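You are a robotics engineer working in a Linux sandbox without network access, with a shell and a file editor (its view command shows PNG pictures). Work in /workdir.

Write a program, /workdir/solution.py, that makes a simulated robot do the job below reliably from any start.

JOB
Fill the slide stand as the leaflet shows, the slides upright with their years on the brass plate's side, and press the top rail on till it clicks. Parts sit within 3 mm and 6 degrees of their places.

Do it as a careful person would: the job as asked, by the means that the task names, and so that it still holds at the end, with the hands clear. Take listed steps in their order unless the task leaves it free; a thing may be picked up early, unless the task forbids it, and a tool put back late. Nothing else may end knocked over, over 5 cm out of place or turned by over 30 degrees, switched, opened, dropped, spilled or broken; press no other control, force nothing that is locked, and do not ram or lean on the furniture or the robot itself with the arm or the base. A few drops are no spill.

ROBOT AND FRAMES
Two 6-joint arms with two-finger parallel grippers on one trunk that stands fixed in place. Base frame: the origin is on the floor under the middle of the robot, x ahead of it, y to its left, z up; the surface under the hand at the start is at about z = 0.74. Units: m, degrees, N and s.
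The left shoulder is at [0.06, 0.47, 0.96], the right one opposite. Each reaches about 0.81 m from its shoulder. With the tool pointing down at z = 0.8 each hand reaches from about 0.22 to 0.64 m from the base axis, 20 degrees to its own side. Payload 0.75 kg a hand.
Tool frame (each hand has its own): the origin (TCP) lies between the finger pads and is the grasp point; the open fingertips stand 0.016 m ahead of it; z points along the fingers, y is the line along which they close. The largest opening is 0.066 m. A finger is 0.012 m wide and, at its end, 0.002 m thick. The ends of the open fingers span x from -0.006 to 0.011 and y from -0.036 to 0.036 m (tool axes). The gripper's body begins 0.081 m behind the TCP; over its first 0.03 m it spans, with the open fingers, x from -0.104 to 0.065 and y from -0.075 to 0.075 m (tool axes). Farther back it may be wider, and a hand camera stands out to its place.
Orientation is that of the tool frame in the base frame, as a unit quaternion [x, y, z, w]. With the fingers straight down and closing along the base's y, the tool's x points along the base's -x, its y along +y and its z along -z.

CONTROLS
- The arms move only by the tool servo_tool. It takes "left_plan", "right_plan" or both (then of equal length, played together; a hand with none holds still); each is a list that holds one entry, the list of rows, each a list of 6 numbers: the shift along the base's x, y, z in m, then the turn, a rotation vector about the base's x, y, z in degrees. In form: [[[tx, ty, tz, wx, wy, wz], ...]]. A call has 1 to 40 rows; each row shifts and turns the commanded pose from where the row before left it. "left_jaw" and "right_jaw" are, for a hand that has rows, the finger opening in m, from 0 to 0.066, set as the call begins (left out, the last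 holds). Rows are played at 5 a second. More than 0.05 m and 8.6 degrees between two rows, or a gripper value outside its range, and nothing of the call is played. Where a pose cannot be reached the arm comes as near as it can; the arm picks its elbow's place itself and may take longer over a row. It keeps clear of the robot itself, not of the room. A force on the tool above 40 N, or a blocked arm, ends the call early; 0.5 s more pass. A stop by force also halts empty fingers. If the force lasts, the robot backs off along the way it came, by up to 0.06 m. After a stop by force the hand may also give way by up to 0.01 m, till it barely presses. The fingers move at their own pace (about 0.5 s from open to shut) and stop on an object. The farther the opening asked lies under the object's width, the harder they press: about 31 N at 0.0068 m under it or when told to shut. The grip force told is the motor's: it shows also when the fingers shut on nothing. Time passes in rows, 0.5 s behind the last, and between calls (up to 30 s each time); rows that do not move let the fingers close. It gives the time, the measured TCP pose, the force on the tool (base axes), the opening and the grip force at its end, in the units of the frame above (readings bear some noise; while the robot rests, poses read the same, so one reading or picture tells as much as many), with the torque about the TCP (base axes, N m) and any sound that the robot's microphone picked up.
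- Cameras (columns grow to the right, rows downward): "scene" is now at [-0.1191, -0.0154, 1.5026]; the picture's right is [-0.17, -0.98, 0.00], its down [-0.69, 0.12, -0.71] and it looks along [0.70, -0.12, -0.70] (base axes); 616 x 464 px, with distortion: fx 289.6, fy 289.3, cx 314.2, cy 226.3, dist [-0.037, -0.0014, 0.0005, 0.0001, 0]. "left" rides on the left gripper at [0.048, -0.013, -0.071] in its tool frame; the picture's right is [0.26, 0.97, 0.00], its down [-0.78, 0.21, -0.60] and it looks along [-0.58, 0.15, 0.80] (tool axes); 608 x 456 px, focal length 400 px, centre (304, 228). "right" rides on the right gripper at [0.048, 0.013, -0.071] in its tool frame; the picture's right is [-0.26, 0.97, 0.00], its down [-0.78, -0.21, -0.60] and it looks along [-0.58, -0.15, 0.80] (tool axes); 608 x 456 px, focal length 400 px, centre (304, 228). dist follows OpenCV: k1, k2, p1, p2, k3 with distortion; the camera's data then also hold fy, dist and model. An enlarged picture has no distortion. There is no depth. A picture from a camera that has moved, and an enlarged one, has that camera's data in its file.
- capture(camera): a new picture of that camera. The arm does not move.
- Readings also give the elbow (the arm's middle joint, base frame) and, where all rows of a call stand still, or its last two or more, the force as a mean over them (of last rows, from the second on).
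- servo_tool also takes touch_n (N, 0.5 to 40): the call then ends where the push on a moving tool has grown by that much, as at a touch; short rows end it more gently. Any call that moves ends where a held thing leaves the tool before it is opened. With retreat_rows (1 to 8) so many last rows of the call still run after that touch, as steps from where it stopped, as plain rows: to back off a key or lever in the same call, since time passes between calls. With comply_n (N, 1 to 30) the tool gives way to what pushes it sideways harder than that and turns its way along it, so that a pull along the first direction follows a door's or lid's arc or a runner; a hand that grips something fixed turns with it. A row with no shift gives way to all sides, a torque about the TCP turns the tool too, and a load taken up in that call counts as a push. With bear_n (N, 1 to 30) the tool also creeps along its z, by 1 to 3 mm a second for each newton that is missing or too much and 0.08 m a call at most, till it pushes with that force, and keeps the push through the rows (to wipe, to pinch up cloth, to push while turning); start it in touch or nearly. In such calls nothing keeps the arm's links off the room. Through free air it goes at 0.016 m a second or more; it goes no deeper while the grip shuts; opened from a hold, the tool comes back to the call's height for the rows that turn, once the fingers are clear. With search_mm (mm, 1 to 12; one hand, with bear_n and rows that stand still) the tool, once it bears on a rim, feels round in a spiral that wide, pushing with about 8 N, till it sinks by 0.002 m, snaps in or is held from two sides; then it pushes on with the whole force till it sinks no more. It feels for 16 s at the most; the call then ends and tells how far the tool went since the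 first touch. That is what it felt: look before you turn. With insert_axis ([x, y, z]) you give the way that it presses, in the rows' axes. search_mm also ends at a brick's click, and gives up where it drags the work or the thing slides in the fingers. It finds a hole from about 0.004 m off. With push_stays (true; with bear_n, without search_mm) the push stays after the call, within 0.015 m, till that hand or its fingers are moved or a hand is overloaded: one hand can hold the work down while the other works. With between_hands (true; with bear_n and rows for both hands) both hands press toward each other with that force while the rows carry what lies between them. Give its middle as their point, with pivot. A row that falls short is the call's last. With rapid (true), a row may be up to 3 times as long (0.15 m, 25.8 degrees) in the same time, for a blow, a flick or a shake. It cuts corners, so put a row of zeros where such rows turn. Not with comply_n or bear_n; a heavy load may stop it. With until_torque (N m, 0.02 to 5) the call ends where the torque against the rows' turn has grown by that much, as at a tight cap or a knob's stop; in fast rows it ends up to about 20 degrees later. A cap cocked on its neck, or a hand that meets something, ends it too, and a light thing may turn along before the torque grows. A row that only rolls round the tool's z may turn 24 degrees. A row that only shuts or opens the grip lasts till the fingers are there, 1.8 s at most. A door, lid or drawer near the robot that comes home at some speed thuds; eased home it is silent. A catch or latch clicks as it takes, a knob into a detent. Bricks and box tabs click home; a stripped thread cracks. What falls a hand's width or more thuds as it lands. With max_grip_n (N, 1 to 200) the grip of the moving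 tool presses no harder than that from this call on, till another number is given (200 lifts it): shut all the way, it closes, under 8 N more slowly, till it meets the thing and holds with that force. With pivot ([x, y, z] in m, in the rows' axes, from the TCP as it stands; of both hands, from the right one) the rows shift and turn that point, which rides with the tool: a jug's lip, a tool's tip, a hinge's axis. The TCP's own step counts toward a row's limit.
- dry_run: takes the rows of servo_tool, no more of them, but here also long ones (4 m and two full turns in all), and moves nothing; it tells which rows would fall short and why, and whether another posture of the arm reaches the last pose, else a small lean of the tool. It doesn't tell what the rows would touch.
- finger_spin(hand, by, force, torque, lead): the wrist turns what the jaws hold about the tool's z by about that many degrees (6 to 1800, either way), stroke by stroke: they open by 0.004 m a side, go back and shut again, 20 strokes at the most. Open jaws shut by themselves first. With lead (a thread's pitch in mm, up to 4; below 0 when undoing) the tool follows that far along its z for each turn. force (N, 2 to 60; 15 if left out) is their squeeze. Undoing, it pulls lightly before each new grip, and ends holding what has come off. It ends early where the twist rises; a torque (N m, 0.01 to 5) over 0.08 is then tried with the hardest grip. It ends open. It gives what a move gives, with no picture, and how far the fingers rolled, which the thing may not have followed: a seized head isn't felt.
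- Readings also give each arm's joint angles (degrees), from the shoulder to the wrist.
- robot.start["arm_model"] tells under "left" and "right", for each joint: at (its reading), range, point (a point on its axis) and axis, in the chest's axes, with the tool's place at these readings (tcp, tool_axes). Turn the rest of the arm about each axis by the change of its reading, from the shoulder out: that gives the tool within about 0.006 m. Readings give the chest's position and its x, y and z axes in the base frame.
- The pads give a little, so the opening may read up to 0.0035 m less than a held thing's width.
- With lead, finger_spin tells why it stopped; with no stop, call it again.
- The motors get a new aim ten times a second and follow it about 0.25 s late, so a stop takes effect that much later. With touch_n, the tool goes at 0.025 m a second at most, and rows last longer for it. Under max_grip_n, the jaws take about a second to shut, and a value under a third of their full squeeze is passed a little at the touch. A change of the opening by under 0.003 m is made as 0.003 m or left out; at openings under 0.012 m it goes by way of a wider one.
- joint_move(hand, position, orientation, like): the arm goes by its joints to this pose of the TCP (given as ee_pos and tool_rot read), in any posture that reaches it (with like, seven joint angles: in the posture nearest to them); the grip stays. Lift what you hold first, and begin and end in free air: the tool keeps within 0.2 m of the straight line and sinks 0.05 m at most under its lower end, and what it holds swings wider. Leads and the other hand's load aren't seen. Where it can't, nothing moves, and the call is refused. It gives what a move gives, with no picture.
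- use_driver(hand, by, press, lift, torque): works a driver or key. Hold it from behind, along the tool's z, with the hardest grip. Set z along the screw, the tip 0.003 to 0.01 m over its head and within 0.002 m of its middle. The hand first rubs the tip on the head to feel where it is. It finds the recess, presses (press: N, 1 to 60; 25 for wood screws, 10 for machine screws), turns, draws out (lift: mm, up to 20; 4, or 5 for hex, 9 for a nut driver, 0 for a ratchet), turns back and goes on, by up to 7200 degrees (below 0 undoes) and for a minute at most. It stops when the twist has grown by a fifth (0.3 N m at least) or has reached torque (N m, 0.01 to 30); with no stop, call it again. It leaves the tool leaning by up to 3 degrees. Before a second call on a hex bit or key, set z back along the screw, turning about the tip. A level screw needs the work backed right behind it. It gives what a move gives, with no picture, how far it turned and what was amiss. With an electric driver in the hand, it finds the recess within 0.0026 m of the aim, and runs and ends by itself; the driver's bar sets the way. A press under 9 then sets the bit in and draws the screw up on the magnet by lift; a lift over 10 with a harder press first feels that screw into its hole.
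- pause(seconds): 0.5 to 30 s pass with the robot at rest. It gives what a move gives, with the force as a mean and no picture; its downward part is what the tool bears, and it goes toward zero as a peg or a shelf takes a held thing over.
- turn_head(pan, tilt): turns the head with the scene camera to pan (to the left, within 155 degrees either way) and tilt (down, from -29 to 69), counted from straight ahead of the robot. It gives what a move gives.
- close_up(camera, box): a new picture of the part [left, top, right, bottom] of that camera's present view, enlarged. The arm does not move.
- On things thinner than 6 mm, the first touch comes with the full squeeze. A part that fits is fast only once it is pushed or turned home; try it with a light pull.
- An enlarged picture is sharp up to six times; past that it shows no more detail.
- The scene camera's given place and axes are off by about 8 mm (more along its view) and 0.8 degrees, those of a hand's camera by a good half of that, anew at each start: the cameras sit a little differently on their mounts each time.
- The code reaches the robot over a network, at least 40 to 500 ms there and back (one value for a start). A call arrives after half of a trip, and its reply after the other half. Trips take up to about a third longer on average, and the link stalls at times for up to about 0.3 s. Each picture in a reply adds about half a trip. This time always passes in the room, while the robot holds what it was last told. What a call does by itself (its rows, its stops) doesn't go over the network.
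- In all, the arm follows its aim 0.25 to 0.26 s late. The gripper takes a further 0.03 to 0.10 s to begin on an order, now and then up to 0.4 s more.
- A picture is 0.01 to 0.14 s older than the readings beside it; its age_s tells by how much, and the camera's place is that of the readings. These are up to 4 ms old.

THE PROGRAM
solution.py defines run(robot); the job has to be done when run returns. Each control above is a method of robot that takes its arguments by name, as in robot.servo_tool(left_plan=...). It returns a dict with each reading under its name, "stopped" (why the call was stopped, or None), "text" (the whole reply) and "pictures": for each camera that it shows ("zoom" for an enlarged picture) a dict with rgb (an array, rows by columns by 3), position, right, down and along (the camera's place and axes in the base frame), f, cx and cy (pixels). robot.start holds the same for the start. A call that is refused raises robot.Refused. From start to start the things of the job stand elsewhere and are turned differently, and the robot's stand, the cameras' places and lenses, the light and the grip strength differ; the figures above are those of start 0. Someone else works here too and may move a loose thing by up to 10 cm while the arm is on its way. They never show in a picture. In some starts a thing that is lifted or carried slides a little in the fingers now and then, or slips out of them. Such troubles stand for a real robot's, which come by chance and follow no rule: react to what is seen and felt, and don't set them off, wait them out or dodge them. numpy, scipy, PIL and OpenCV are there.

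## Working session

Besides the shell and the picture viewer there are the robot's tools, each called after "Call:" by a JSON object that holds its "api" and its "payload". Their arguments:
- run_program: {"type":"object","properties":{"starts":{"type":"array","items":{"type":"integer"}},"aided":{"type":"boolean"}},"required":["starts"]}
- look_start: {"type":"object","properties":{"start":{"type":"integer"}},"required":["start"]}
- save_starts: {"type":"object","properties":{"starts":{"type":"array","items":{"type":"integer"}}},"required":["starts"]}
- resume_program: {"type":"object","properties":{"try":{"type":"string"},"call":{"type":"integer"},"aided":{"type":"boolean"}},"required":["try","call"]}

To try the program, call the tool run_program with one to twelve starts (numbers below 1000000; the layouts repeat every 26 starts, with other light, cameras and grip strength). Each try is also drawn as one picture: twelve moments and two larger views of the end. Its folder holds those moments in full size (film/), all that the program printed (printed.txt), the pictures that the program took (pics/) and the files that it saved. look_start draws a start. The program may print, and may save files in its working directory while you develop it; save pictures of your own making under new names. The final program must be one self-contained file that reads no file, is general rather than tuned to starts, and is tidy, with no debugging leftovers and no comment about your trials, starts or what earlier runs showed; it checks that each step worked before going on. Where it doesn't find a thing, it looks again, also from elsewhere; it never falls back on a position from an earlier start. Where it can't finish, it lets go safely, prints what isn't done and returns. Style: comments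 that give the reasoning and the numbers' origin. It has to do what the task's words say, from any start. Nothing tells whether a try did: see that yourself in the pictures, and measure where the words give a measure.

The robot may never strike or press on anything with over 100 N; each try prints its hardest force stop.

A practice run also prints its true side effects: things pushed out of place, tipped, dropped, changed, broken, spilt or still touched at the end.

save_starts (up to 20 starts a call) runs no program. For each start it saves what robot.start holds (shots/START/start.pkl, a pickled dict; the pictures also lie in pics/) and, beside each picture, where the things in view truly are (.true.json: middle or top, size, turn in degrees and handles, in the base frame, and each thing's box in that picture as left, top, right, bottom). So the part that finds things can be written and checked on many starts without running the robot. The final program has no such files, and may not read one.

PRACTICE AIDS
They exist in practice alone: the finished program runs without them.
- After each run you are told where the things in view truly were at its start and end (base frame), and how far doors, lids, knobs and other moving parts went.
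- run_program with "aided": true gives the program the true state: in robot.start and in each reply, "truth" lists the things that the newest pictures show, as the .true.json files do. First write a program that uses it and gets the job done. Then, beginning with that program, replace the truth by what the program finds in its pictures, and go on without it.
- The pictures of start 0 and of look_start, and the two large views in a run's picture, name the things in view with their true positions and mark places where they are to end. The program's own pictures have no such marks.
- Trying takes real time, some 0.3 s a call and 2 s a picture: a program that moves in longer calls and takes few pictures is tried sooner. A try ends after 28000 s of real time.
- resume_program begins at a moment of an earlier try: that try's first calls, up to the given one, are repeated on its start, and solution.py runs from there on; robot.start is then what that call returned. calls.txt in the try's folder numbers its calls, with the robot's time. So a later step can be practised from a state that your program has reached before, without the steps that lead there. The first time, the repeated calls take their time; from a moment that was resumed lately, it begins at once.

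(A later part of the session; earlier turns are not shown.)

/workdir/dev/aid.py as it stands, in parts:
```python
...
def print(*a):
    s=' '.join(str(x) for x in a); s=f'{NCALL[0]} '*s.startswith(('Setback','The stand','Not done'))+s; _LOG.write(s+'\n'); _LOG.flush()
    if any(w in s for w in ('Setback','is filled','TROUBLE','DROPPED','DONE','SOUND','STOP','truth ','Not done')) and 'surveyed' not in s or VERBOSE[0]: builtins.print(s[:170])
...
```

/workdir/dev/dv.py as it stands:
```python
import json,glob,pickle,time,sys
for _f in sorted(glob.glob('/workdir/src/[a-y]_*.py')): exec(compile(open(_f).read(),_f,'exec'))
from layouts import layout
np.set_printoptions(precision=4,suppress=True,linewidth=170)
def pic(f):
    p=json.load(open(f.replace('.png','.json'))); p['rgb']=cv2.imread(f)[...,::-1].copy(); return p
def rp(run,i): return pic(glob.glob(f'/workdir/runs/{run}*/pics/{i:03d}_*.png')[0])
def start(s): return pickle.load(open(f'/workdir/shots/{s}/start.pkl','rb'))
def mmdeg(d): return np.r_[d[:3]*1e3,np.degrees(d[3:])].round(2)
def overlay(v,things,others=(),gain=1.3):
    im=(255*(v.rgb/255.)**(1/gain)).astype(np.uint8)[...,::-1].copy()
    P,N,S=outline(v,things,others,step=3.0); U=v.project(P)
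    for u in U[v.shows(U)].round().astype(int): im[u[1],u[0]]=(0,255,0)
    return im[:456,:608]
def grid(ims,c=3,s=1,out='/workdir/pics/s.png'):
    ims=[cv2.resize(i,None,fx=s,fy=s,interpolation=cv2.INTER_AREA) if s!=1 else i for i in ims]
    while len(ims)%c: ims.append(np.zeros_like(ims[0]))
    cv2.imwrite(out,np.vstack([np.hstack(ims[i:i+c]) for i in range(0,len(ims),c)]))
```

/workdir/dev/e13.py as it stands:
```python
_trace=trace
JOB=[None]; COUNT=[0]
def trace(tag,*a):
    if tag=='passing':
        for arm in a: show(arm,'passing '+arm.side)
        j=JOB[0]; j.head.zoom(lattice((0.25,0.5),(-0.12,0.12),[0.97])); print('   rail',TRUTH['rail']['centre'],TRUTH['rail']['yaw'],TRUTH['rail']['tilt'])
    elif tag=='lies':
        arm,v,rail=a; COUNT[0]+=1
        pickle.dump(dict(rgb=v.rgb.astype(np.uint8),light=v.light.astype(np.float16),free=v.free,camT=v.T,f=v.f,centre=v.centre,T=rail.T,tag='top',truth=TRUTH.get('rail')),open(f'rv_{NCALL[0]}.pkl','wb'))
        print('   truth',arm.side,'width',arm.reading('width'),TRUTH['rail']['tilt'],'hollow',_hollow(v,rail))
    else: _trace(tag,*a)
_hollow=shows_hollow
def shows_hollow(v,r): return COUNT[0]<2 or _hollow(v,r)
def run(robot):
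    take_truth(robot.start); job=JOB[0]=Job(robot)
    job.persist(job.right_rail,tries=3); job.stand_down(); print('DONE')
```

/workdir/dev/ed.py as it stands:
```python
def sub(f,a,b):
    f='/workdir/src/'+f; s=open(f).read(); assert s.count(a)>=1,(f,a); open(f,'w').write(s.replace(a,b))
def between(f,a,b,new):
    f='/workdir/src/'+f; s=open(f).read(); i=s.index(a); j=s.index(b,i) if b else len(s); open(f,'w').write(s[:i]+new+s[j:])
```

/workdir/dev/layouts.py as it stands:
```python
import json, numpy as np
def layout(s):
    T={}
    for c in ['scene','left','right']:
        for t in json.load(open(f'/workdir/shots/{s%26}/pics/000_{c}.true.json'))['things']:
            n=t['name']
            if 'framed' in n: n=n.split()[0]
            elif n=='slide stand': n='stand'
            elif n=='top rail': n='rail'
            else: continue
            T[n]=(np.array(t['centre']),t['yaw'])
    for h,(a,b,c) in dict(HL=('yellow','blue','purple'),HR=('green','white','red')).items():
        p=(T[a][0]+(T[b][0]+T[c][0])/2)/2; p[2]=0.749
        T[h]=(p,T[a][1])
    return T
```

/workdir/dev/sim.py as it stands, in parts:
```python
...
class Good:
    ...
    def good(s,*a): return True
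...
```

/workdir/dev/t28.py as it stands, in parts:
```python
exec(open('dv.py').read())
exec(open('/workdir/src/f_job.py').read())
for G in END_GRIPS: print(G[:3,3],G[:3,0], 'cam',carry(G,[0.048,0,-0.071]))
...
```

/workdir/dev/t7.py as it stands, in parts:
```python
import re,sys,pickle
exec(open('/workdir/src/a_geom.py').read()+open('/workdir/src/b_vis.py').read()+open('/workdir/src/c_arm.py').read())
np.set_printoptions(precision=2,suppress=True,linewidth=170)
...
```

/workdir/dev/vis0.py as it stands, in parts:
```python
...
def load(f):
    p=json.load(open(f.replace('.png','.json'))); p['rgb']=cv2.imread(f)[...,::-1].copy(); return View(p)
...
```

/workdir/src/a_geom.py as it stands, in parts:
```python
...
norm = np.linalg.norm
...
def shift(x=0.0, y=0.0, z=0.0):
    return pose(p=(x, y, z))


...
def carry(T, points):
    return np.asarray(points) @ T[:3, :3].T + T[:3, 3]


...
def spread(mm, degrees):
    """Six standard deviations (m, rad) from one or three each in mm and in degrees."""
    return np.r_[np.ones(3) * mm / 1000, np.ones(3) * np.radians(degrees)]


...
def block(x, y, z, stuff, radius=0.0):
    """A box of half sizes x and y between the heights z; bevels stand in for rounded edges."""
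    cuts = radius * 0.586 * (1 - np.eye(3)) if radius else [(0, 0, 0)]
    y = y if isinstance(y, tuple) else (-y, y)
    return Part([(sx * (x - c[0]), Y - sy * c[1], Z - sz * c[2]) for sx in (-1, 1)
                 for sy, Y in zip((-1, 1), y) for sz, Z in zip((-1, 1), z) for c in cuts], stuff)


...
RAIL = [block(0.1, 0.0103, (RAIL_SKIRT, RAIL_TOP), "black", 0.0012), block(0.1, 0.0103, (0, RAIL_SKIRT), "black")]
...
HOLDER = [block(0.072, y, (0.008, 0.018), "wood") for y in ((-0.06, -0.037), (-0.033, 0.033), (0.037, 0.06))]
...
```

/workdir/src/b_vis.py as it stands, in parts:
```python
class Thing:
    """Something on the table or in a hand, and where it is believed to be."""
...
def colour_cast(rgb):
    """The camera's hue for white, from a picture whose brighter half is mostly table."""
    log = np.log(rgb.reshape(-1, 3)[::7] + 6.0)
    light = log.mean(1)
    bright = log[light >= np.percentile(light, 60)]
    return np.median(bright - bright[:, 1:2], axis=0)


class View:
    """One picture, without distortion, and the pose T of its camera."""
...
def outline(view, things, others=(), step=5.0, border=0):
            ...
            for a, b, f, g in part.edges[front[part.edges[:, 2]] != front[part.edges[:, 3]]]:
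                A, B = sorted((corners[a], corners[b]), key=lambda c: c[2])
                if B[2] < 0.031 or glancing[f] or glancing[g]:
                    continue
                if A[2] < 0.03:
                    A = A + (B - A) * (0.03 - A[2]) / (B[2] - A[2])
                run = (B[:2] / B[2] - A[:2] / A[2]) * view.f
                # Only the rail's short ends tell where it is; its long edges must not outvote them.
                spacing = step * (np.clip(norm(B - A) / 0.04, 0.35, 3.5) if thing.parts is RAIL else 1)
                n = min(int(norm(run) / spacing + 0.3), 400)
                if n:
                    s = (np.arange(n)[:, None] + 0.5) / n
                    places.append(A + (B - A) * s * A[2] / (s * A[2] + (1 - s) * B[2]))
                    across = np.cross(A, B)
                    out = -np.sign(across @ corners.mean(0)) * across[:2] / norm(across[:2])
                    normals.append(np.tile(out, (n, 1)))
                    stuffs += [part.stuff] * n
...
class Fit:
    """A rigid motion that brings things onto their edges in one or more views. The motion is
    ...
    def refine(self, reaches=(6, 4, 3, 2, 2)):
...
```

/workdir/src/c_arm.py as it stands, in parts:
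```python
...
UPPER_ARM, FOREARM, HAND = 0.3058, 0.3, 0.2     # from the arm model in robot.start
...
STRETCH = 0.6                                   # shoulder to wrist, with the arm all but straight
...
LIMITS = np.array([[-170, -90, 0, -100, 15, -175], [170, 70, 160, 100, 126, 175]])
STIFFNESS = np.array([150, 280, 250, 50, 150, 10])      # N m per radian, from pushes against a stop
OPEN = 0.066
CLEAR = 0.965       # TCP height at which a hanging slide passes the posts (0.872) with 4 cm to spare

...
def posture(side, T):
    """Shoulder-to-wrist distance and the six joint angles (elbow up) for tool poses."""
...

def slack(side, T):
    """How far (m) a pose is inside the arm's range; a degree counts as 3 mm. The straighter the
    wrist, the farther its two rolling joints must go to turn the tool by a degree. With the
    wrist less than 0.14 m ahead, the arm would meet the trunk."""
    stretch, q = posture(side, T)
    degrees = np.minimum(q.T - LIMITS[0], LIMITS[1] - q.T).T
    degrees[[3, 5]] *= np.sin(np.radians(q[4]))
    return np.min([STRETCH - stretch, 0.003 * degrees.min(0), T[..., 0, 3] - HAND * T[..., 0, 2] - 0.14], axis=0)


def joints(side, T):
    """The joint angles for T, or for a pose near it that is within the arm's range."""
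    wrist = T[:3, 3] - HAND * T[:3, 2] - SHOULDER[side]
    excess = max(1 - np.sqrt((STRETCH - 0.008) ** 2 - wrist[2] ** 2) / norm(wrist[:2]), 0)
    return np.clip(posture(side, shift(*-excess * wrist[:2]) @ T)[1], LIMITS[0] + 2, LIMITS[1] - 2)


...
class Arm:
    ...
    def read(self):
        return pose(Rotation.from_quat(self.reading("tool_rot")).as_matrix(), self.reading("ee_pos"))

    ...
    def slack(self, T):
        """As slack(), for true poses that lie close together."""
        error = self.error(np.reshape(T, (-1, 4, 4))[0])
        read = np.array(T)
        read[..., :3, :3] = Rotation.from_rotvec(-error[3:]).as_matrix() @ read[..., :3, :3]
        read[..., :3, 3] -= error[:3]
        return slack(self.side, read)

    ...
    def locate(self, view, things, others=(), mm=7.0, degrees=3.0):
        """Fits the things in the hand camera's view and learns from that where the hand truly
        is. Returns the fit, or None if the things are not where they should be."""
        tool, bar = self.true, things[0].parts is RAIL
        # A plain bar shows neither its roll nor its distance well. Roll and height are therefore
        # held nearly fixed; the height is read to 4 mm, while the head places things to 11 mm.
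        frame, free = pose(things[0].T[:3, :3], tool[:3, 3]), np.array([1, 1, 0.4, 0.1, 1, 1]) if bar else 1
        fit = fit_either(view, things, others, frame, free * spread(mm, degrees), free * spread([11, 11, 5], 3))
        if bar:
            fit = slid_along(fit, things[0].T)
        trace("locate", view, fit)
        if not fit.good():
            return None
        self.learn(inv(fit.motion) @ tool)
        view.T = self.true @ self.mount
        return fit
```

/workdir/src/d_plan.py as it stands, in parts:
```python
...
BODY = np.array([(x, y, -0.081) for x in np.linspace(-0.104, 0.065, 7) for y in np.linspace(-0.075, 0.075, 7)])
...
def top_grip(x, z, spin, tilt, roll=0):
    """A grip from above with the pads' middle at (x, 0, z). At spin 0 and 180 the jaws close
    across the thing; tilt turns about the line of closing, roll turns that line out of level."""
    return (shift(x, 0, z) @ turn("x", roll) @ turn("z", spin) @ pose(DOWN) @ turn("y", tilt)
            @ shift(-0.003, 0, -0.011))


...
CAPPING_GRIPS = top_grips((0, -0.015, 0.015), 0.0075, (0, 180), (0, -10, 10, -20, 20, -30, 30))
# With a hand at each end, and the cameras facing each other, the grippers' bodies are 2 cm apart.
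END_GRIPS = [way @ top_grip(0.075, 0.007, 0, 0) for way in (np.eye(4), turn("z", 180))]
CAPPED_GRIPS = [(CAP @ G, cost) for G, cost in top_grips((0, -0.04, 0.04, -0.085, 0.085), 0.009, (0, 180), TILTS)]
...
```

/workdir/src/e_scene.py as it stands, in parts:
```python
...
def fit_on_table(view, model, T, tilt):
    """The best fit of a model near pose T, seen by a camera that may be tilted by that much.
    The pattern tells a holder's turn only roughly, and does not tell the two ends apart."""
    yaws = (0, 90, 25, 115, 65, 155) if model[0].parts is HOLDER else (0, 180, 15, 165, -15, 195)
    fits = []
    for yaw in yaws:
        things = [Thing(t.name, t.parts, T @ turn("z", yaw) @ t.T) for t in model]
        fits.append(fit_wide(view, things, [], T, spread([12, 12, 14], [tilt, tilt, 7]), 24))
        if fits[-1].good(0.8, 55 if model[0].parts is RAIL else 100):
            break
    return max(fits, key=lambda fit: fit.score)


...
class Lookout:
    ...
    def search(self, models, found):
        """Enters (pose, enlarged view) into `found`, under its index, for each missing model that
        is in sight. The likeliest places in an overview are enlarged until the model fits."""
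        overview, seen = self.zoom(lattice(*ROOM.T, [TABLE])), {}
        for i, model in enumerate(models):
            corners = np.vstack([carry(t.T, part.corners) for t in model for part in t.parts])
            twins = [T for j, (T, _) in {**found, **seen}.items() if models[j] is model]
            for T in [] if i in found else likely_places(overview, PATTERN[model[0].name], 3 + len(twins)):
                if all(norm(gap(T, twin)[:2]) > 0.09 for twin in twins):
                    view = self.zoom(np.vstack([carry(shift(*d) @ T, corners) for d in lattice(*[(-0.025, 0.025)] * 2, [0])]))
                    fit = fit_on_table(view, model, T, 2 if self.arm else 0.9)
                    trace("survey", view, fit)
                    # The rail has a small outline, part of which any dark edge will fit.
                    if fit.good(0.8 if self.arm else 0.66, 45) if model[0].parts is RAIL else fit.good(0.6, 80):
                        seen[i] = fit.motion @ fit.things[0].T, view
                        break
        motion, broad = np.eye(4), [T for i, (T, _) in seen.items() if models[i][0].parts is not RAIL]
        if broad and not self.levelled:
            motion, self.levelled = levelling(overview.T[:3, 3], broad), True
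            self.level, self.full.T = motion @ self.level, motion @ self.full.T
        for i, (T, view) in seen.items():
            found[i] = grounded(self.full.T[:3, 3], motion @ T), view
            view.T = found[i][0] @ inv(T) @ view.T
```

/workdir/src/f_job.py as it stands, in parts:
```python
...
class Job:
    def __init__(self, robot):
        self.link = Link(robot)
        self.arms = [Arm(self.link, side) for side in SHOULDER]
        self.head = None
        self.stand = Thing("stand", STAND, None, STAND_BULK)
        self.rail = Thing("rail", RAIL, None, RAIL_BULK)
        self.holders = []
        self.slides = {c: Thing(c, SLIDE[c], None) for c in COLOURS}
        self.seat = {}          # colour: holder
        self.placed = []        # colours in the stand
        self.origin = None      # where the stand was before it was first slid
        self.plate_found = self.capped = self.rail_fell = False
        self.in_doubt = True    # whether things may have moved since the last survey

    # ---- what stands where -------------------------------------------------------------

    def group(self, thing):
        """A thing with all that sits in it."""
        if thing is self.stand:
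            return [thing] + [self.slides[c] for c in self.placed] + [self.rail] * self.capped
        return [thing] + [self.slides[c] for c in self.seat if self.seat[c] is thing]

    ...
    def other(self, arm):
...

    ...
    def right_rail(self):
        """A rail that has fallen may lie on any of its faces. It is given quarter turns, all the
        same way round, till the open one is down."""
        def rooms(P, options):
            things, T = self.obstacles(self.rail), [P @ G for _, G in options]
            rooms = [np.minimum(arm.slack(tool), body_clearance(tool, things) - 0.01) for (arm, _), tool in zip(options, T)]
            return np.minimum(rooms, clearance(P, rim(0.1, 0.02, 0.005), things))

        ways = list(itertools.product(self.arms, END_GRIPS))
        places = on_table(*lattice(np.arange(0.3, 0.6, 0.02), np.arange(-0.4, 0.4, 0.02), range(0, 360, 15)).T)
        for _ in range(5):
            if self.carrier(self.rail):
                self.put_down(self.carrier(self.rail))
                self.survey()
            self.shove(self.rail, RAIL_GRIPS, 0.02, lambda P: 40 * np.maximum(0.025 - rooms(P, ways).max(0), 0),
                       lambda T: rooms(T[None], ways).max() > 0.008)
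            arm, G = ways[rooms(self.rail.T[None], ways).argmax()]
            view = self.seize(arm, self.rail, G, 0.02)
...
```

```bash
cd /workdir/dev; cat > t29.py <<'E'
exec(open('dv.py').read())
for z,tilt,spin,n0,T,t in pickle.load(open('/workdir/runs/029_start5/probe.pkl','rb')):
    m=re.search(r'short: row ([\d, ]+) \((.*?);',t)
    if not m: print(z,tilt,spin,t[:60]); continue
    rows=[int(r) for r in m.group(1).split(',')]; k=n0+27
    while k in rows: k-=1
    x=0.36-0.008*(k+1-n0-1)
    Q=shift(x-0.36)@T; B=carry(Q,BODY)
    print(z,tilt,spin,'x %.3f'%x,'slack %.3f'%slack('right',Q),'bodyx %.3f'%B[:,0].min(),'at z %.3f'%B[B[:,0].argmin(),2],'wrist',carry(Q,[0,0,-.2]).round(3),'tip',carry(Q,[-0.104,0,-0.081])[[0,2]].round(3),'cam',carry(Q,[0.065,0,-0.081])[[0,2]].round(3),m.group(2)[:36] if rows[0]==k+1 else '?')
E
python3 t29.py | cut -c1-190
```

```text
0.757 0 -135 x 0.232 slack 0.021 bodyx 0.105 at z 0.838 wrist [ 0.232 -0.15   0.957] tip [0.158 0.838] cam [0.278 0.838] ?
0.757 0 -90 x 0.248 slack 0.046 bodyx 0.173 at z 0.838 wrist [ 0.248 -0.15   0.957] tip [0.248 0.838] cam [0.248 0.838] row 19: the arm would meet the robot
0.757 0 -45 x 0.232 slack 0.062 bodyx 0.133 at z 0.838 wrist [ 0.232 -0.15   0.957] tip [0.306 0.838] cam [0.186 0.838] row 19: the arm would meet the robot
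0.757 0 0 x 0.232 slack 0.062 bodyx 0.167 at z 0.838 wrist [ 0.232 -0.15   0.957] tip [0.336 0.838] cam [0.167 0.838] row 19: the arm would meet the robot
0.757 0 45 x 0.232 slack 0.062 bodyx 0.133 at z 0.838 wrist [ 0.232 -0.15   0.957] tip [0.306 0.838] cam [0.186 0.838] row 19: the arm would meet the robot
0.757 0 90 x 0.248 slack 0.065 bodyx 0.173 at z 0.838 wrist [ 0.248 -0.15   0.957] tip [0.248 0.838] cam [0.248 0.838] row 18: the arm would meet the robot
0.757 0 135 x 0.232 slack 0.062 bodyx 0.105 at z 0.838 wrist [ 0.232 -0.15   0.957] tip [0.158 0.838] cam [0.278 0.838] row 21: the arm would meet the robot
0.757 0 180 x 0.200 slack 0.057 bodyx 0.096 at z 0.838 wrist [ 0.2   -0.15   0.957] tip [0.096 0.838] cam [0.265 0.838] row 27: the arm would meet the robot
0.757 30 -135 x 0.296 slack -0.019 bodyx 0.151 at z 0.775 wrist [ 0.225 -0.221  0.93 ] tip [0.204 0.775] cam [0.307 0.86 ] row 14: the arm would meet the robot
0.757 30 -90 x 0.248 slack 0.004 bodyx 0.173 at z 0.775 wrist [ 0.248 -0.25   0.93 ] tip [0.248 0.775] cam [0.248 0.86 ] row 18: the arm would meet the robot
0.757 30 -45 x 0.216 slack 0.073 bodyx 0.152 at z 0.860 wrist [ 0.287 -0.221  0.93 ] tip [0.308 0.775] cam [0.205 0.86 ] row 21: the arm would meet the robot
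0.757 30 0 x 0.176 slack 0.109 bodyx 0.160 at z 0.860 wrist [ 0.276 -0.15   0.93 ] tip [0.307 0.775] cam [0.16 0.86] row 26: the arm would meet the robot
0.757 30 45 x 0.216 slack 0.086 bodyx 0.152 at z 0.860 wrist [ 0.287 -0.079  0.93 ] tip [0.308 0.775] cam [0.205 0.86 ] row 21: the arm would meet the robot
0.757 30 90 x 0.248 slack 0.082 bodyx 0.173 at z 0.775 wrist [ 0.248 -0.05   0.93 ] tip [0.248 0.775] cam [0.248 0.86 ] row 18: the arm would meet the robot
0.757 30 135 x 0.296 slack 0.085 bodyx 0.151 at z 0.775 wrist [ 0.225 -0.079  0.93 ] tip [0.204 0.775] cam [0.307 0.86 ] row 13: the arm would meet the robot
0.757 30 180 x 0.328 slack 0.047 bodyx 0.197 at z 0.775 wrist [ 0.228 -0.15   0.93 ] tip [0.197 0.775] cam [0.344 0.86 ] row 11: the arm would meet the robot
0.757 -30 -135 x 0.208 slack 0.018 bodyx 0.120 at z 0.879 wrist [ 0.279 -0.079  0.93 ] tip [0.173 0.879] cam [0.276 0.795] ?
0.757 -30 -90 x 0.248 slack 0.036 bodyx 0.173 at z 0.879 wrist [ 0.248 -0.05   0.93 ] tip [0.248 0.879] cam [0.248 0.795] row 19: the arm would meet the robot
0.757 -30 -45 x 0.272 slack 0.061 bodyx 0.151 at z 0.795 wrist [ 0.201 -0.079  0.93 ] tip [0.307 0.879] cam [0.204 0.795] row 15: the arm would meet the robot
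0.757 -30 0 x 0.272 slack 0.032 bodyx 0.175 at z 0.795 wrist [ 0.172 -0.15   0.93 ] tip [0.322 0.879] cam [0.175 0.795] row 14: the arm would meet the robot
0.757 -30 45 x 0.272 slack -0.020 bodyx 0.151 at z 0.795 wrist [ 0.201 -0.221  0.93 ] tip [0.307 0.879] cam [0.204 0.795] ?
0.757 -30 90 x 0.248 slack 0.004 bodyx 0.173 at z 0.879 wrist [ 0.248 -0.25   0.93 ] tip [0.248 0.879] cam [0.248 0.795] row 18: the arm would meet the robot
0.757 -30 135 x 0.208 slack 0.070 bodyx 0.120 at z 0.879 wrist [ 0.279 -0.221  0.93 ] tip [0.173 0.879] cam [0.276 0.795] row 24: the arm would meet the robot
0.757 -30 180 x 0.176 slack 0.074 bodyx 0.126 at z 0.879 wrist [ 0.276 -0.15   0.93 ] tip [0.126 0.879] cam [0.273 0.795] row 30: the arm would meet the robot
0.78 0 -135 x 0.232 slack 0.022 bodyx 0.105 at z 0.861 wrist [ 0.232 -0.15   0.98 ] tip [0.158 0.861] cam [0.278 0.861] ?
0.78 0 -90 x 0.232 slack 0.044 bodyx 0.157 at z 0.861 wrist [ 0.232 -0.15   0.98 ] tip [0.232 0.861] cam [0.232 0.861] row 21: the arm would meet the robot
0.78 0 -45 x 0.232 slack 0.073 bodyx 0.133 at z 0.861 wrist [ 0.232 -0.15   0.98 ] tip [0.306 0.861] cam [0.186 0.861] row 19: the arm would meet the robot
0.78 0 0 x 0.200 slack 0.060 bodyx 0.135 at z 0.861 wrist [ 0.2  -0.15  0.98] tip [0.304 0.861] cam [0.135 0.861] row 23: the arm would meet the robot
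0.78 0 45 x 0.232 slack 0.073 bodyx 0.133 at z 0.861 wrist [ 0.232 -0.15   0.98 ] tip [0.306 0.861] cam [0.186 0.861] row 19: the arm would meet the robot
0.78 0 90 x 0.232 slack 0.073 bodyx 0.157 at z 0.861 wrist [ 0.232 -0.15   0.98 ] tip [0.232 0.861] cam [0.232 0.861] row 20: the arm would meet the robot
0.78 0 135 x 0.232 slack 0.073 bodyx 0.105 at z 0.861 wrist [ 0.232 -0.15   0.98 ] tip [0.158 0.861] cam [0.278 0.861] row 21: the arm would meet the robot
0.78 0 180 x 0.200 slack 0.060 bodyx 0.096 at z 0.861 wrist [ 0.2  -0.15  0.98] tip [0.096 0.861] cam [0.265 0.861] row 27: the arm would meet the robot
0.78 30 -135 x 0.296 slack -0.027 bodyx 0.151 at z 0.798 wrist [ 0.225 -0.221  0.953] tip [0.204 0.798] cam [0.307 0.883] row 14: the arm would meet the robot
0.78 30 -90 x 0.232 slack 0.009 bodyx 0.157 at z 0.798 wrist [ 0.232 -0.25   0.953] tip [0.232 0.798] cam [0.232 0.883] row 20: the arm would meet the robot
0.78 30 -45 x 0.216 slack 0.080 bodyx 0.152 at z 0.883 wrist [ 0.287 -0.221  0.953] tip [0.308 0.798] cam [0.205 0.883] row 21: the arm would meet the robot
0.78 30 0 x 0.184 slack 0.118 bodyx 0.168 at z 0.883 wrist [ 0.284 -0.15   0.953] tip [0.315 0.798] cam [0.168 0.883] row 25: the arm would meet the robot
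0.78 30 45 x 0.216 slack 0.095 bodyx 0.152 at z 0.883 wrist [ 0.287 -0.079  0.953] tip [0.308 0.798] cam [0.205 0.883] row 21: the arm would meet the robot
0.78 30 90 x 0.232 slack 0.092 bodyx 0.157 at z 0.798 wrist [ 0.232 -0.05   0.953] tip [0.232 0.798] cam [0.232 0.883] row 20: the arm would meet the robot
0.78 30 135 x 0.296 slack 0.085 bodyx 0.151 at z 0.798 wrist [ 0.225 -0.079  0.953] tip [0.204 0.798] cam [0.307 0.883] row 13: the arm would meet the robot
0.78 30 180 x 0.328 slack 0.052 bodyx 0.197 at z 0.798 wrist [ 0.228 -0.15   0.953] tip [0.197 0.798] cam [0.344 0.883] row 11: the arm would meet the robot
0.78 -30 -135 x 0.208 slack 0.019 bodyx 0.120 at z 0.902 wrist [ 0.279 -0.079  0.953] tip [0.173 0.902] cam [0.276 0.818] ?
0.78 -30 -90 x 0.232 slack 0.034 bodyx 0.157 at z 0.902 wrist [ 0.232 -0.05   0.953] tip [0.232 0.902] cam [0.232 0.818] row 21: the arm would meet the robot
0.78 -30 -45 x 0.248 slack 0.037 bodyx 0.127 at z 0.818 wrist [ 0.177 -0.079  0.953] tip [0.283 0.902] cam [0.18  0.818] row 18: the arm would meet the robot
0.78 -30 0 x 0.272 slack 0.032 bodyx 0.175 at z 0.818 wrist [ 0.172 -0.15   0.953] tip [0.322 0.902] cam [0.175 0.818] row 14: the arm would meet the robot
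0.78 -30 45 x 0.256 slack -0.016 bodyx 0.135 at z 0.818 wrist [ 0.185 -0.221  0.953] tip [0.291 0.902] cam [0.188 0.818] ?
0.78 -30 90 x 0.232 slack 0.009 bodyx 0.157 at z 0.902 wrist [ 0.232 -0.25   0.953] tip [0.232 0.902] cam [0.232 0.818] row 20: the arm would meet the robot
0.78 -30 135 x 0.208 slack 0.077 bodyx 0.120 at z 0.902 wrist [ 0.279 -0.221  0.953] tip [0.173 0.902] cam [0.276 0.818] row 24: the arm would meet the robot
0.78 -30 180 x 0.184 slack 0.081 bodyx 0.134 at z 0.902 wrist [ 0.284 -0.15   0.953] tip [0.134 0.902] cam [0.281 0.818] row 29: the arm would meet the robot
0.81 0 -135 x 0.216 slack 0.029 bodyx 0.089 at z 0.891 wrist [ 0.216 -0.15   1.01 ] tip [0.142 0.891] cam [0.262 0.891] ?
0.81 0 -90 x 0.224 slack 0.046 bodyx 0.149 at z 0.891 wrist [ 0.224 -0.15   1.01 ] tip [0.224 0.891] cam [0.224 0.891] row 22: the arm would meet the robot
0.81 0 -45 x 0.216 slack 0.076 bodyx 0.117 at z 0.891 wrist [ 0.216 -0.15   1.01 ] tip [0.29  0.891] cam [0.17  0.891] row 21: the arm would meet the robot
0.81 0 0 x 0.184 slack 0.044 bodyx 0.119 at z 0.891 wrist [ 0.184 -0.15   1.01 ] tip [0.288 0.891] cam [0.119 0.891] row 25: the arm would meet the robot
0.81 0 45 x 0.216 slack 0.076 bodyx 0.117 at z 0.891 wrist [ 0.216 -0.15   1.01 ] tip [0.29  0.891] cam [0.17  0.891] row 21: the arm would meet the robot
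0.81 0 90 x 0.224 slack 0.084 bodyx 0.149 at z 0.891 wrist [ 0.224 -0.15   1.01 ] tip [0.224 0.891] cam [0.224 0.891] row 21: the arm would meet the robot
0.81 0 135 x 0.216 slack 0.076 bodyx 0.089 at z 0.891 wrist [ 0.216 -0.15   1.01 ] tip [0.142 0.891] cam [0.262 0.891] row 23: the arm would meet the robot
0.81 0 180 x 0.184 slack 0.044 bodyx 0.080 at z 0.891 wrist [ 0.184 -0.15   1.01 ] tip [0.08  0.891] cam [0.249 0.891] row 29: the arm would meet the robot
0.81 30 -135 x 0.232 slack -0.011 bodyx 0.087 at z 0.828 wrist [ 0.161 -0.221  0.983] tip [0.14  0.828] cam [0.243 0.913] row 22: the arm would meet the robot
0.81 30 -90 x 0.224 slack 0.010 bodyx 0.149 at z 0.828 wrist [ 0.224 -0.25   0.983] tip [0.224 0.828] cam [0.224 0.913] row 21: the arm would meet the robot
0.81 30 -45 x 0.208 slack 0.088 bodyx 0.144 at z 0.913 wrist [ 0.279 -0.221  0.983] tip [0.3   0.828] cam [0.197 0.913] row 22: the arm would meet the robot
0.81 30 0 x 0.184 slack 0.131 bodyx 0.168 at z 0.913 wrist [ 0.284 -0.15   0.983] tip [0.315 0.828] cam [0.168 0.913] row 25: the arm would meet the robot
0.81 30 45 x 0.208 slack 0.108 bodyx 0.144 at z 0.913 wrist [ 0.279 -0.079  0.983] tip [0.3   0.828] cam [0.197 0.913] row 22: the arm would meet the robot
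0.81 30 90 x 0.224 slack 0.084 bodyx 0.149 at z 0.828 wrist [ 0.224 -0.05   0.983] tip [0.224 0.828] cam [0.224 0.913] row 21: the arm would meet the robot
0.81 30 135 x 0.232 slack 0.021 bodyx 0.087 at z 0.828 wrist [ 0.161 -0.079  0.983] tip [0.14  0.828] cam [0.243 0.913] row 21: the arm would meet the robot
0.81 30 180 x 0.208 slack -0.032 bodyx 0.077 at z 0.828 wrist [ 0.108 -0.15   0.983] tip [0.077 0.828] cam [0.224 0.913] row 26: the arm would meet the robot
0.81 -30 -135 x 0.208 slack 0.021 bodyx 0.120 at z 0.932 wrist [ 0.279 -0.079  0.983] tip [0.173 0.932] cam [0.276 0.848] ?
0.81 -30 -90 x 0.224 slack 0.034 bodyx 0.149 at z 0.932 wrist [ 0.224 -0.05   0.983] tip [0.224 0.932] cam [0.224 0.848] row 22: the arm would meet the robot
0.81 -30 -45 x 0.232 slack 0.021 bodyx 0.111 at z 0.848 wrist [ 0.161 -0.079  0.983] tip [0.267 0.932] cam [0.164 0.848] row 20: the arm would meet the robot
0.81 -30 0 x 0.208 slack -0.032 bodyx 0.111 at z 0.848 wrist [ 0.108 -0.15   0.983] tip [0.258 0.932] cam [0.111 0.848] row 22: the arm would meet the robot
0.81 -30 45 x 0.232 slack -0.011 bodyx 0.111 at z 0.848 wrist [ 0.161 -0.221  0.983] tip [0.267 0.932] cam [0.164 0.848] row 19: the arm would meet the robot
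0.81 -30 90 x 0.224 slack 0.010 bodyx 0.149 at z 0.932 wrist [ 0.224 -0.25   0.983] tip [0.224 0.932] cam [0.224 0.848] row 21: the arm would meet the robot
0.81 -30 135 x 0.208 slack 0.088 bodyx 0.120 at z 0.932 wrist [ 0.279 -0.221  0.983] tip [0.173 0.932] cam [0.276 0.848] row 24: the arm would meet the robot
0.81 -30 180 x 0.184 slack 0.090 bodyx 0.134 at z 0.932 wrist [ 0.284 -0.15   0.983] tip [0.134 0.932] cam [0.281 0.848] row 29: the arm would meet the robot
0.86 0 -135 x 0.144 slack 0.004 bodyx 0.017 at z 0.941 wrist [ 0.144 -0.15   1.06 ] tip [0.07  0.941] cam [0.19  0.941] ?
0.86 0 -90 every row is in reach
0.86 0 -45 every row is in reach
0.86 0 0 every row is in reach
0.86 0 45 every row is in reach
0.86 0 90 every row is in reach
0.86 0 135 every row is in reach
0.86 0 180 every row is in reach
0.86 30 -135 every row is in reach
0.86 30 -90 every row is in reach
0.86 30 -45 every row is in reach
0.86 30 0 every row is in reach
0.86 30 45 every row is in reach
0.86 30 90 every row is in reach
0.86 30 135 every row is in reach
0.86 30 180 every row is in reach
0.86 -30 -135 x 0.144 slack 0.041 bodyx 0.056 at z 0.982 wrist [ 0.215 -0.079  1.033] tip [0.109 0.982] cam [0.212 0.898] ?
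0.86 -30 -90 every row is in reach
0.86 -30 -45 every row is in reach
0.86 -30 0 every row is in reach
0.86 -30 45 every row is in reach
0.86 -30 90 every row is in reach
0.86 -30 135 every row is in reach
0.86 -30 180 every row is in reach
```

```bash
cd /workdir/dev; cat > t30.py <<'E'
exec(open('dv.py').read())
for d in sorted(glob.glob('/workdir/runs/02[23]_*')):
    fs=sorted(glob.glob(d+'/state_*.pkl'),key=lambda f:int(f.split('_')[-1][:-4]))
    st=pickle.load(open(fs[-1],'rb'))
    E=np.array([mmdeg(e) for a in st['arms'] for _,e in a['errors']])
    n=np.sort(norm(E[:,:3],axis=1)); r=np.sort(norm(E[:,3:],axis=1))
    print(d.split('/')[-1],len(E),'mm med',np.median(n).round(0),'top',n[-4:].round(0),'deg med',np.median(r).round(1),r[-3:].round(1),'z',E[:,2].min().round(),E[:,2].max().round())
E
python3 t30.py
```

```text
022_start109 60 mm med 13.0 top [24. 25. 27. 27.] deg med 7.1 [8.9 9.  9. ] z -20.0 12.0
022_start111 56 mm med 12.0 top [21. 23. 24. 25.] deg med 4.6 [5.4 5.4 5.7] z -10.0 15.0
022_start112 60 mm med 10.0 top [15. 15. 20. 22.] deg med 5.0 [8.  8.5 8.6] z -11.0 9.0
022_start113 62 mm med 7.0 top [13. 13. 13. 13.] deg med 3.6 [4.7 4.7 4.8] z -6.0 7.0
022_start114 57 mm med 6.0 top [22. 22. 22. 35.] deg med 1.8 [2.2 2.6 2.7] z -1.0 7.0
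022_start115 58 mm med 18.0 top [21. 21. 22. 22.] deg med 3.0 [6.7 6.7 6.8] z -7.0 8.0
022_start116 95 mm med 11.0 top [19. 19. 22. 23.] deg med 0.6 [3.3 3.4 3.9] z -21.0 12.0
022_start21 59 mm med 15.0 top [17. 18. 18. 19.] deg med 2.5 [3.6 3.7 7.7] z -15.0 9.0
023_start117 54 mm med 6.0 top [11. 11. 11. 13.] deg med 3.8 [4.2 4.2 4.4] z -5.0 5.0
023_start118 64 mm med 13.0 top [16. 16. 20. 53.] deg med 2.7 [5.3 5.4 5.6] z -3.0 12.0
023_start119 55 mm med 12.0 top [15. 15. 15. 24.] deg med 4.2 [5.  5.3 5.3] z -2.0 14.0
023_start120 51 mm med 13.0 top [18. 18. 19. 19.] deg med 2.0 [3.1 3.1 3.2] z -1.0 8.0
023_start121 57 mm med 7.0 top [11. 11. 11. 12.] deg med 3.3 [4.7 4.7 4.7] z -1.0 9.0
023_start122 61 mm med 13.0 top [17. 22. 23. 24.] deg med 7.0 [7.6 7.7 7.7] z -2.0 13.0
023_start123 58 mm med 5.0 top [10. 10. 10. 10.] deg med 3.0 [3.8 4.  4.3] z -3.0 6.0
023_start124 55 mm med 9.0 top [14. 14. 14. 15.] deg med 1.9 [2.5 2.5 2.7] z -2.0 9.0
023_start125 62 mm med 31.0 top [40. 40. 40. 41.] deg med 2.2 [3.5 3.5 3.5] z -2.0 11.0
023_start126 83 mm med 23.0 top [28. 28. 28. 28.] deg med 1.9 [3.8 4.  4.1] z -3.0 6.0
023_start127 50 mm med 17.0 top [20. 20. 23. 23.] deg med 2.6 [3.1 3.1 3.5] z -3.0 5.0
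023_start128 56 mm med 17.0 top [26. 26. 27. 28.] deg med 5.2 [10.1 10.2 10.2] z -7.0 8.0
```

```bash
cd /workdir/dev; cat > p.py <<'E'
from ed import *
sub('b_vis.py','if thing.parts is RAIL else 1','if thing.name == "rail" else 1')
sub('c_arm.py','things[0].parts is RAIL','things[0].name == "rail"')
sub('e_scene.py','model[0].parts is RAIL','model[0].name == "rail"')
sub('e_scene.py','models[i][0].parts is not RAIL','models[i][0].name != "rail"')
sub('e_scene.py','model[0].parts is HOLDER','model[0].name == "holder"')
E
python3 p.py; grep -n "is RAIL\|is not RAIL" ../src/*.py; cat > t31.py <<'E'
exec(open('dv.py').read())
trace=lambda *a:None
M={'RAIL':RAIL,'a':[block(0.1,0.0097,(0,0.02),'black')],'b':[block(0.1,0.0093,(0,0.0203),'black')],'c':[block(0.1,0.0097,(0,0.0195),'black',0.001)],'d':[block(0.1,0.0093,(0,0.0195),'black')]}
res={}
for f in sorted(glob.glob('/workdir/runs/02[5-9]*/rv_*.pkl')):
    d=pickle.load(open(f,'rb')); t=round(d['truth']['tilt']/90)
    v=View(dict(rgb=d['rgb'],f=d['f'],cx=d['centre'][0]+.5,cy=d['centre'][1]+.5),colour_cast(d['rgb']),d['camT']); v.free=d['free']
    row=[]
    for k,m in M.items():
        th=Thing('rail',m,d['T'])
        s=spread([12,12,14],[.9,.9,7]) if d['tag']=='head' else spread([3,3,1.2],[.15,1.5,1.5])
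        row.append(Fit([v],[th],[],d['T'],s).refine((10,6,4,3,2,2)).share)
    res.setdefault((d['tag'],t),[]).append(row)
print(list(M))
for k in sorted(res): print(k,len(res[k]),'mean',np.mean(res[k],0).round(2),'min',np.min(res[k],0).round(2))
E
python3 t31.py
```

```text
['RAIL', 'a', 'b', 'c', 'd']
('head', 0) 17 mean [0.94 0.92 0.85 0.7  0.69] min [0.79 0.75 0.49 0.53 0.47]
('head', 1) 12 mean [0.91 0.94 0.95 0.8  0.81] min [0.75 0.78 0.82 0.63 0.56]
('head', 2) 25 mean [0.89 0.89 0.77 0.67 0.66] min [0.68 0.68 0.5  0.49 0.51]
('top', 0) 9 mean [0.94 0.83 0.64 0.73 0.64] min [0.79 0.77 0.55 0.63 0.57]
('top', 1) 9 mean [0.85 0.84 0.73 0.78 0.7 ] min [0.66 0.7  0.53 0.54 0.55]
('top', 2) 18 mean [0.88 0.73 0.78 0.74 0.78] min [0.62 0.65 0.56 0.5  0.56]
```

```bash
cd /workdir/dev; cat > p.py <<'E'
from ed import *
sub('c_arm.py','''        if not fit.good():
            return None
        self.learn''','''        # The head's and the arm's errors add up to 3 cm at most; if it takes more, the things have moved.
        if not fit.good(0.5, 20 if bar else 30) or norm(fit.d[:3]) > 0.04:
            return None
        self.learn''')
between('c_arm.py','def slack(side, T):','def joints(','''def slack(side, T):
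    """How far (m) a pose is inside the arm's range; a degree counts as 3 mm. The straighter the
    wrist, the farther its two rolling joints must go to turn the tool by a degree."""
    stretch, q = posture(side, T)
    degrees = np.minimum(q.T - LIMITS[0], LIMITS[1] - q.T).T
    degrees[[3, 5]] *= np.sin(np.radians(q[4]))
    # As dry runs show, the robot keeps the wrist 0.14 m ahead of its middle, and the hand off
    # its platform, which ends at x = 0.195 and z = 0.82 with the margin.
    x, z = (T[..., axis, :] @ HAND_TIPS.T for axis in (0, 2))
    trunk = np.minimum(T[..., 0, 3] - HAND * T[..., 0, 2] - 0.14, np.maximum(x - 0.195, z - 0.82).min(-1))
    return np.min([STRETCH - stretch, 0.003 * degrees.min(0), trunk], axis=0)


''')
sub('c_arm.py','OPEN = 0.066\n','''# Where the open fingers and the gripper's body stand out farthest, in the tool frame.
HAND_TIPS = np.array([(0, -0.055, -0.02, 1), (0, 0.055, -0.02, 1), (-0.104, 0, -0.081, 1), (0.065, 0, -0.081, 1),
                      (0, -0.075, -0.081, 1), (0, 0.075, -0.081, 1)])
OPEN = 0.066
''')
sub('d_plan.py','''# With a hand at each end, and the cameras facing each other, the grippers' bodies are 2 cm apart.
END_GRIPS = [way @ top_grip(0.075,''','''# For passing it from hand to hand: one at each end, with the grippers' short sides facing each other.
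END_GRIPS = [way @ top_grip(0.055,''')
sub('f_job.py','np.arange(0.3, 0.6, 0.02), np.arange(-0.4, 0.4, 0.02)','np.arange(0.36, 0.6, 0.02), np.arange(-0.34, 0.35, 0.02)')
sub('f_job.py','''                self.in_doubt = True
                self.rail_fell''','''                self.in_doubt = True
                if attempt % 2:     # a wrong look may have misled an arm as to its own error
                    for arm in self.arms:
                        arm.errors = []
                self.rail_fell''')
E
python3 p.py; cd ..; python3 dev/build.py aid.py e13.py; cd dev; timeout 560 python3 sim.py | cut -c1-150
```

```text
0 ok r10 s11 s11 (3,9) way 0.029 (3,10) way 0.017 (3,10) way 0.023 | s11 s5 s7 [ 0.35 -0.04] 170 clip 0.000 cap r lean 0 slack 0.072 watcher [0.032, 0
1 ok r5 s13 (3,10) way 0.027 (3,10) way 0.037 (3,10) way 0.043 | s13 [0.36 0.05] 17 clip 0.000 cap l lean 0 slack 0.071 watcher [0.021, 0.07, 0.121] a
2 ok s11 r4 (4,10) way 0.054 (4,10) way 0.062 (4,10) way 0.068 | s11 [0.37 0.1 ] -43 clip 0.000 cap l lean 30 slack 0.027 watcher [0.028, 0.042, 0.138
3 ok s11 r4 (4,10) way 0.038 (4,10) way 0.038 (4,10) way 0.045 | s11 [ 0.35 -0.14] -176 clip 0.000 cap r lean 30 slack 0.077 watcher [0.034, 0.011, 0.
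4 ok r9 s12 (3,10) way 0.025 (3,10) way 0.036 (3,10) way 0.042 | s12 [0.39 0.12] -26 clip 0.000 cap l lean 0 slack 0.046 watcher [0.029, 0.018, 0.123]
5 ok r6 s14 (4,11) way 0.026 (4,11) way 0.035 (4,11) way 0.041 | s14 [0.35 0.08] 16 clip 0.000 cap l lean 0 slack 0.102 watcher [0.013, 0.019, 0.136] 
6 ok r4 s14 (3,10) way 0.024 (3,10) way 0.035 (3,10) way 0.041 | s14 [0.38 0.11] -23 clip 0.000 cap l lean 0 slack 0.058 watcher [0.021, 0.031, 0.121]
7 ok r7 s11 s7 (4,11) way 0.028 (4,11) way 0.037 (4,11) way 0.043 | s13 s4 [0.35 0.05] 6 clip 0.002 cap l lean 0 slack 0.078 watcher [0.011, 0.026, 0.
8 ok r6 s14 (3,10) way 0.039 (3,10) way 0.050 (3,10) way 0.057 | s10 s4 [0.38 0.06] 19 clip 0.000 cap r lean 30 slack 0.050 watcher [0.041, 0.039, 0.1
9 ok r5 s11 s8 (3,10) way 0.020 (3,10) way 0.018 (3,10) way 0.024 | s13 s3 [ 0.37 -0.07] 175 clip 0.000 cap r lean 30 slack 0.100 watcher [0.012, 0.02
10 ok s13 r5 (2,9) way 0.099 (2,9) way 0.107 (2,9) way 0.112 | s13 [ 0.31 -0.01] 83 clip 0.001 cap r lean 20 slack 0.058 watcher [0.029, 0.013, 0.154]
11 ok r10 s11 s3 (5,11) way 0.035 (4,11) way 0.031 (4,11) way 0.038 | s12 [0.34 0.06] -6 clip 0.005 cap l lean 0 slack 0.087 watcher [0.02, 0.031, 0.1
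12 ok s6 (2,9) way 0.061 (2,9) way 0.069 (2,9) way 0.075 | s6 [0.3  0.01] 92 clip 0.000 cap r lean 30 slack 0.072 watcher [0.038, 0.012, 0.152] apart 
13 ok s7 (3,10) way 0.023 (3,10) way 0.033 (3,10) way 0.039 | s7 [0.39 0.1 ] -2 clip 0.000 cap l lean 0 slack 0.086 watcher [0.032, 0.026, 0.123] apar
14 ok r6 s13 s11 (4,11) way 0.028 (4,11) way 0.038 (4,11) way 0.044 | s11 s13 [ 0.37 -0.12] -176 clip 0.003 cap r lean 0 slack 0.109 watcher [0.032, 0
15 ok s15 (2,9) way 0.004 (2,9) way 0.014 (2,9) way 0.021 | s15 [ 0.32 -0.  ] 70 clip 0.000 cap r lean 0 slack 0.048 watcher [0.021, 0.027, 0.151] apa
16 ok s7 (2,9) way 0.031 (2,9) way 0.041 (2,9) way 0.047 | s7 [0.3  0.02] 105 clip 0.000 cap r lean 20 slack 0.081 watcher [0.046, 0.018, 0.152] apart
17 ok r2 s14 s4 (3,10) way 0.027 (3,10) way 0.036 (3,10) way 0.042 | s16 [ 0.34 -0.05] 175 clip 0.000 cap r lean 0 slack 0.078 watcher [0.037, 0.016, 
18 ok r11 s11 s5 (4,11) way 0.038 (4,11) way 0.048 (4,11) way 0.054 | s11 s5 [ 0.35 -0.06] 162 clip 0.011 cap l lean 20 slack 0.037 watcher [0.013, 0.
19 ok r9 s11 (4,10) way 0.047 (4,11) way 0.030 (4,11) way 0.037 | s11 [ 0.38 -0.12] -154 clip 0.009 cap r lean 10 slack 0.052 watcher [0.021, 0.023, 0
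20 ok r4 s13 (4,11) way 0.029 (4,11) way 0.033 (4,11) way 0.039 | s13 [0.36 0.07] -3 clip 0.000 cap l lean 30 slack 0.100 watcher [0.02, 0.018, 0.138]
21 ok s5 r2 r2 (5,11) way 0.029 (5,11) way 0.030 (5,11) way 0.037 | s5 [0.34 0.04] 8 clip 0.001 cap l lean 30 slack 0.084 watcher [0.05, 0.037, 0.16] 
22 ok r8 s13 (4,11) way 0.015 (4,11) way 0.025 (4,11) way 0.031 | s11 s3 [ 0.39 -0.11] -136 clip 0.000 cap r lean 0 slack 0.095 watcher [0.026, 0.025,
23 ok s11 s5 r3 (3,9) way 0.032 (3,9) way 0.042 (3,10) way 0.025 | s11 s5 [ 0.34 -0.05] -179 clip 0.001 cap r lean 20 slack 0.101 watcher [0.039, 0.01
24 ok r5 s9 (4,10) way 0.038 (3,10) way 0.031 (3,10) way 0.038 | s9 [0.37 0.1 ] -20 clip 0.000 cap l lean 20 slack 0.086 watcher [0.011, 0.04, 0.12] a
25 ok r3 s7 (5,12) way 0.031 (5,12) way 0.040 (5,12) way 0.046 | s7 [ 0.33 -0.06] 177 clip 0.000 cap l lean 30 slack 0.042 watcher [0.038, 0.034, 0.13
```

Call:
{"api": "run_program", "payload": {"starts": [5,13,21], "aided": true}}

```text
start 5: the program ran to its end; ended at 392 s after 250 calls; force stops 0; side effects: none; picture: runs/030_start5/film.png
truly, at the start (base frame, m): slide stand middle [0.549, -0.02, 0.806], turned 46.0 degrees; red framed slide middle [0.47, -0.307, 0.773], turned -104.0 degrees; yellow framed slide middle [0.614, 0.254, 0.773], turned -58.0 degrees; blue framed slide middle [0.534, 0.249, 0.773], turned -58.0 degrees; green framed slide middle [0.547, -0.287, 0.773], turned -104.0 degrees; white framed slide middle [0.489, -0.233, 0.773], turned -104.0 degrees; purple framed slide middle [0.574, 0.185, 0.773], turned -58.0 degrees; top rail middle [0.383, 0.199, 0.749], turned 103.0 degrees; slide holder middle [0.513, -0.279, 0.749], turned -104.0 degrees; slide holder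 middle [0.584, 0.235, 0.749], turned -58.0 degrees
truly, at the end (base frame, m): slide stand middle [0.549, -0.02, 0.806], turned 46.0 degrees; red framed slide middle [0.47, -0.307, 0.773], turned -104.0 degrees; yellow framed slide middle [0.614, 0.254, 0.773], turned -58.0 degrees; blue framed slide middle [0.534, 0.249, 0.773], turned -58.0 degrees; green framed slide middle [0.547, -0.287, 0.773], turned -104.0 degrees; white framed slide middle [0.489, -0.233, 0.773], turned -104.0 degrees; purple framed slide middle [0.574, 0.185, 0.773], turned -58.0 degrees; top rail middle [0.301, -0.247, 0.75], turned 112.0 degrees; slide holder middle [0.513, -0.279, 0.749], turned -104.0 degrees
   truth left width 0.0202 0 hollow False
   truth right width 0.0166 89 hollow False
   truth left width 0.0202 180 hollow True
   truth right width 0.016 91 hollow True
167 Setback: the other hand misses the rail.
196 Setback: the rail is not where it was.
250 Setback: the rail is nowhere to be seen.
DONE

start 13: the program ran to its end; ended at 355 s after 199 calls; force stops 0; side effects: none; picture: runs/030_start13/film.png
truly, at the start (base frame, m): slide stand middle [0.481, 0.009, 0.806], turned -39.0 degrees; red framed slide middle [0.375, -0.268, 0.773], turned -114.0 degrees; yellow framed slide middle [0.631, 0.272, 0.773], turned -93.0 degrees; blue framed slide middle [0.563, 0.314, 0.773], turned -93.0 degrees; green framed slide middle [0.454, -0.262, 0.773], turned -114.0 degrees; white framed slide middle [0.406, -0.199, 0.773], turned -114.0 degrees; purple framed slide middle [0.559, 0.238, 0.773], turned -93.0 degrees; top rail middle [0.407, 0.279, 0.749], turned 93.0 degrees; slide holder middle [0.596, 0.274, 0.749], turned -93.0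 degrees; slide holder middle [0.422, -0.248, 0.749], turned -114.0 degrees
truly, at the end (base frame, m): slide stand middle [0.481, 0.009, 0.806], turned -39.0 degrees; red framed slide middle [0.375, -0.268, 0.773], turned -114.0 degrees; yellow framed slide middle [0.631, 0.272, 0.773], turned -93.0 degrees; blue framed slide middle [0.563, 0.314, 0.773], turned -93.0 degrees; green framed slide middle [0.454, -0.262, 0.773], turned -114.0 degrees; white framed slide middle [0.406, -0.199, 0.773], turned -114.0 degrees; purple framed slide middle [0.559, 0.238, 0.773], turned -93.0 degrees; top rail middle [0.575, -0.35, 0.75], turned 72.0 degrees; slide holder middle [0.422, -0.248, 0.749], turned -114.0 degrees
   truth left width 0.0201 0 hollow False
71 Setback: the grip on the rail failed.
   truth right width 0.0163 92 hollow False
   truth left width 0.0201 180 hollow True
184 Setback: the grip on the rail failed.
196 Setback: the rail is not where it was.
DONE

start 21: the program ran to its end; ended at 46 s after 26 calls; force stops 0; side effects: none; picture: runs/030_start21/film.png
truly, at the start (base frame, m): slide stand middle [0.401, -0.015, 0.806], turned -7.0 degrees; red framed slide middle [0.514, -0.287, 0.773], turned -125.0 degrees; yellow framed slide middle [0.546, 0.248, 0.773], turned -63.0 degrees; blue framed slide middle [0.466, 0.251, 0.773], turned -63.0 degrees; green framed slide middle [0.593, -0.296, 0.773], turned -125.0 degrees; white framed slide middle [0.557, -0.225, 0.773], turned -125.0 degrees; purple framed slide middle [0.5, 0.183, 0.773], turned -63.0 degrees; top rail middle [0.601, 0.012, 0.749], turned 106.0 degrees; slide holder middle [0.514, 0.232, 0.749], turned -63.0 degrees; slide holder middle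 [0.564, -0.276, 0.749], turned -125.0 degrees
truly, at the end (base frame, m): slide stand middle [0.401, -0.015, 0.806], turned -7.0 degrees; red framed slide middle [0.514, -0.287, 0.773], turned -125.0 degrees; yellow framed slide middle [0.546, 0.248, 0.773], turned -63.0 degrees; blue framed slide middle [0.466, 0.251, 0.773], turned -63.0 degrees; green framed slide middle [0.593, -0.296, 0.773], turned -125.0 degrees; white framed slide middle [0.557, -0.225, 0.773], turned -125.0 degrees; purple framed slide middle [0.5, 0.183, 0.773], turned -63.0 degrees; top rail middle [0.601, 0.012, 0.749], turned 106.0 degrees; slide holder middle [0.514, 0.232, 0.749], turned -63.0 degrees
13 Setback: the rail cannot be slid to where it is needed.
21 Setback: the rail cannot be slid to where it is needed.
26 Setback: the rail cannot be slid to where it is needed.
DONE
```

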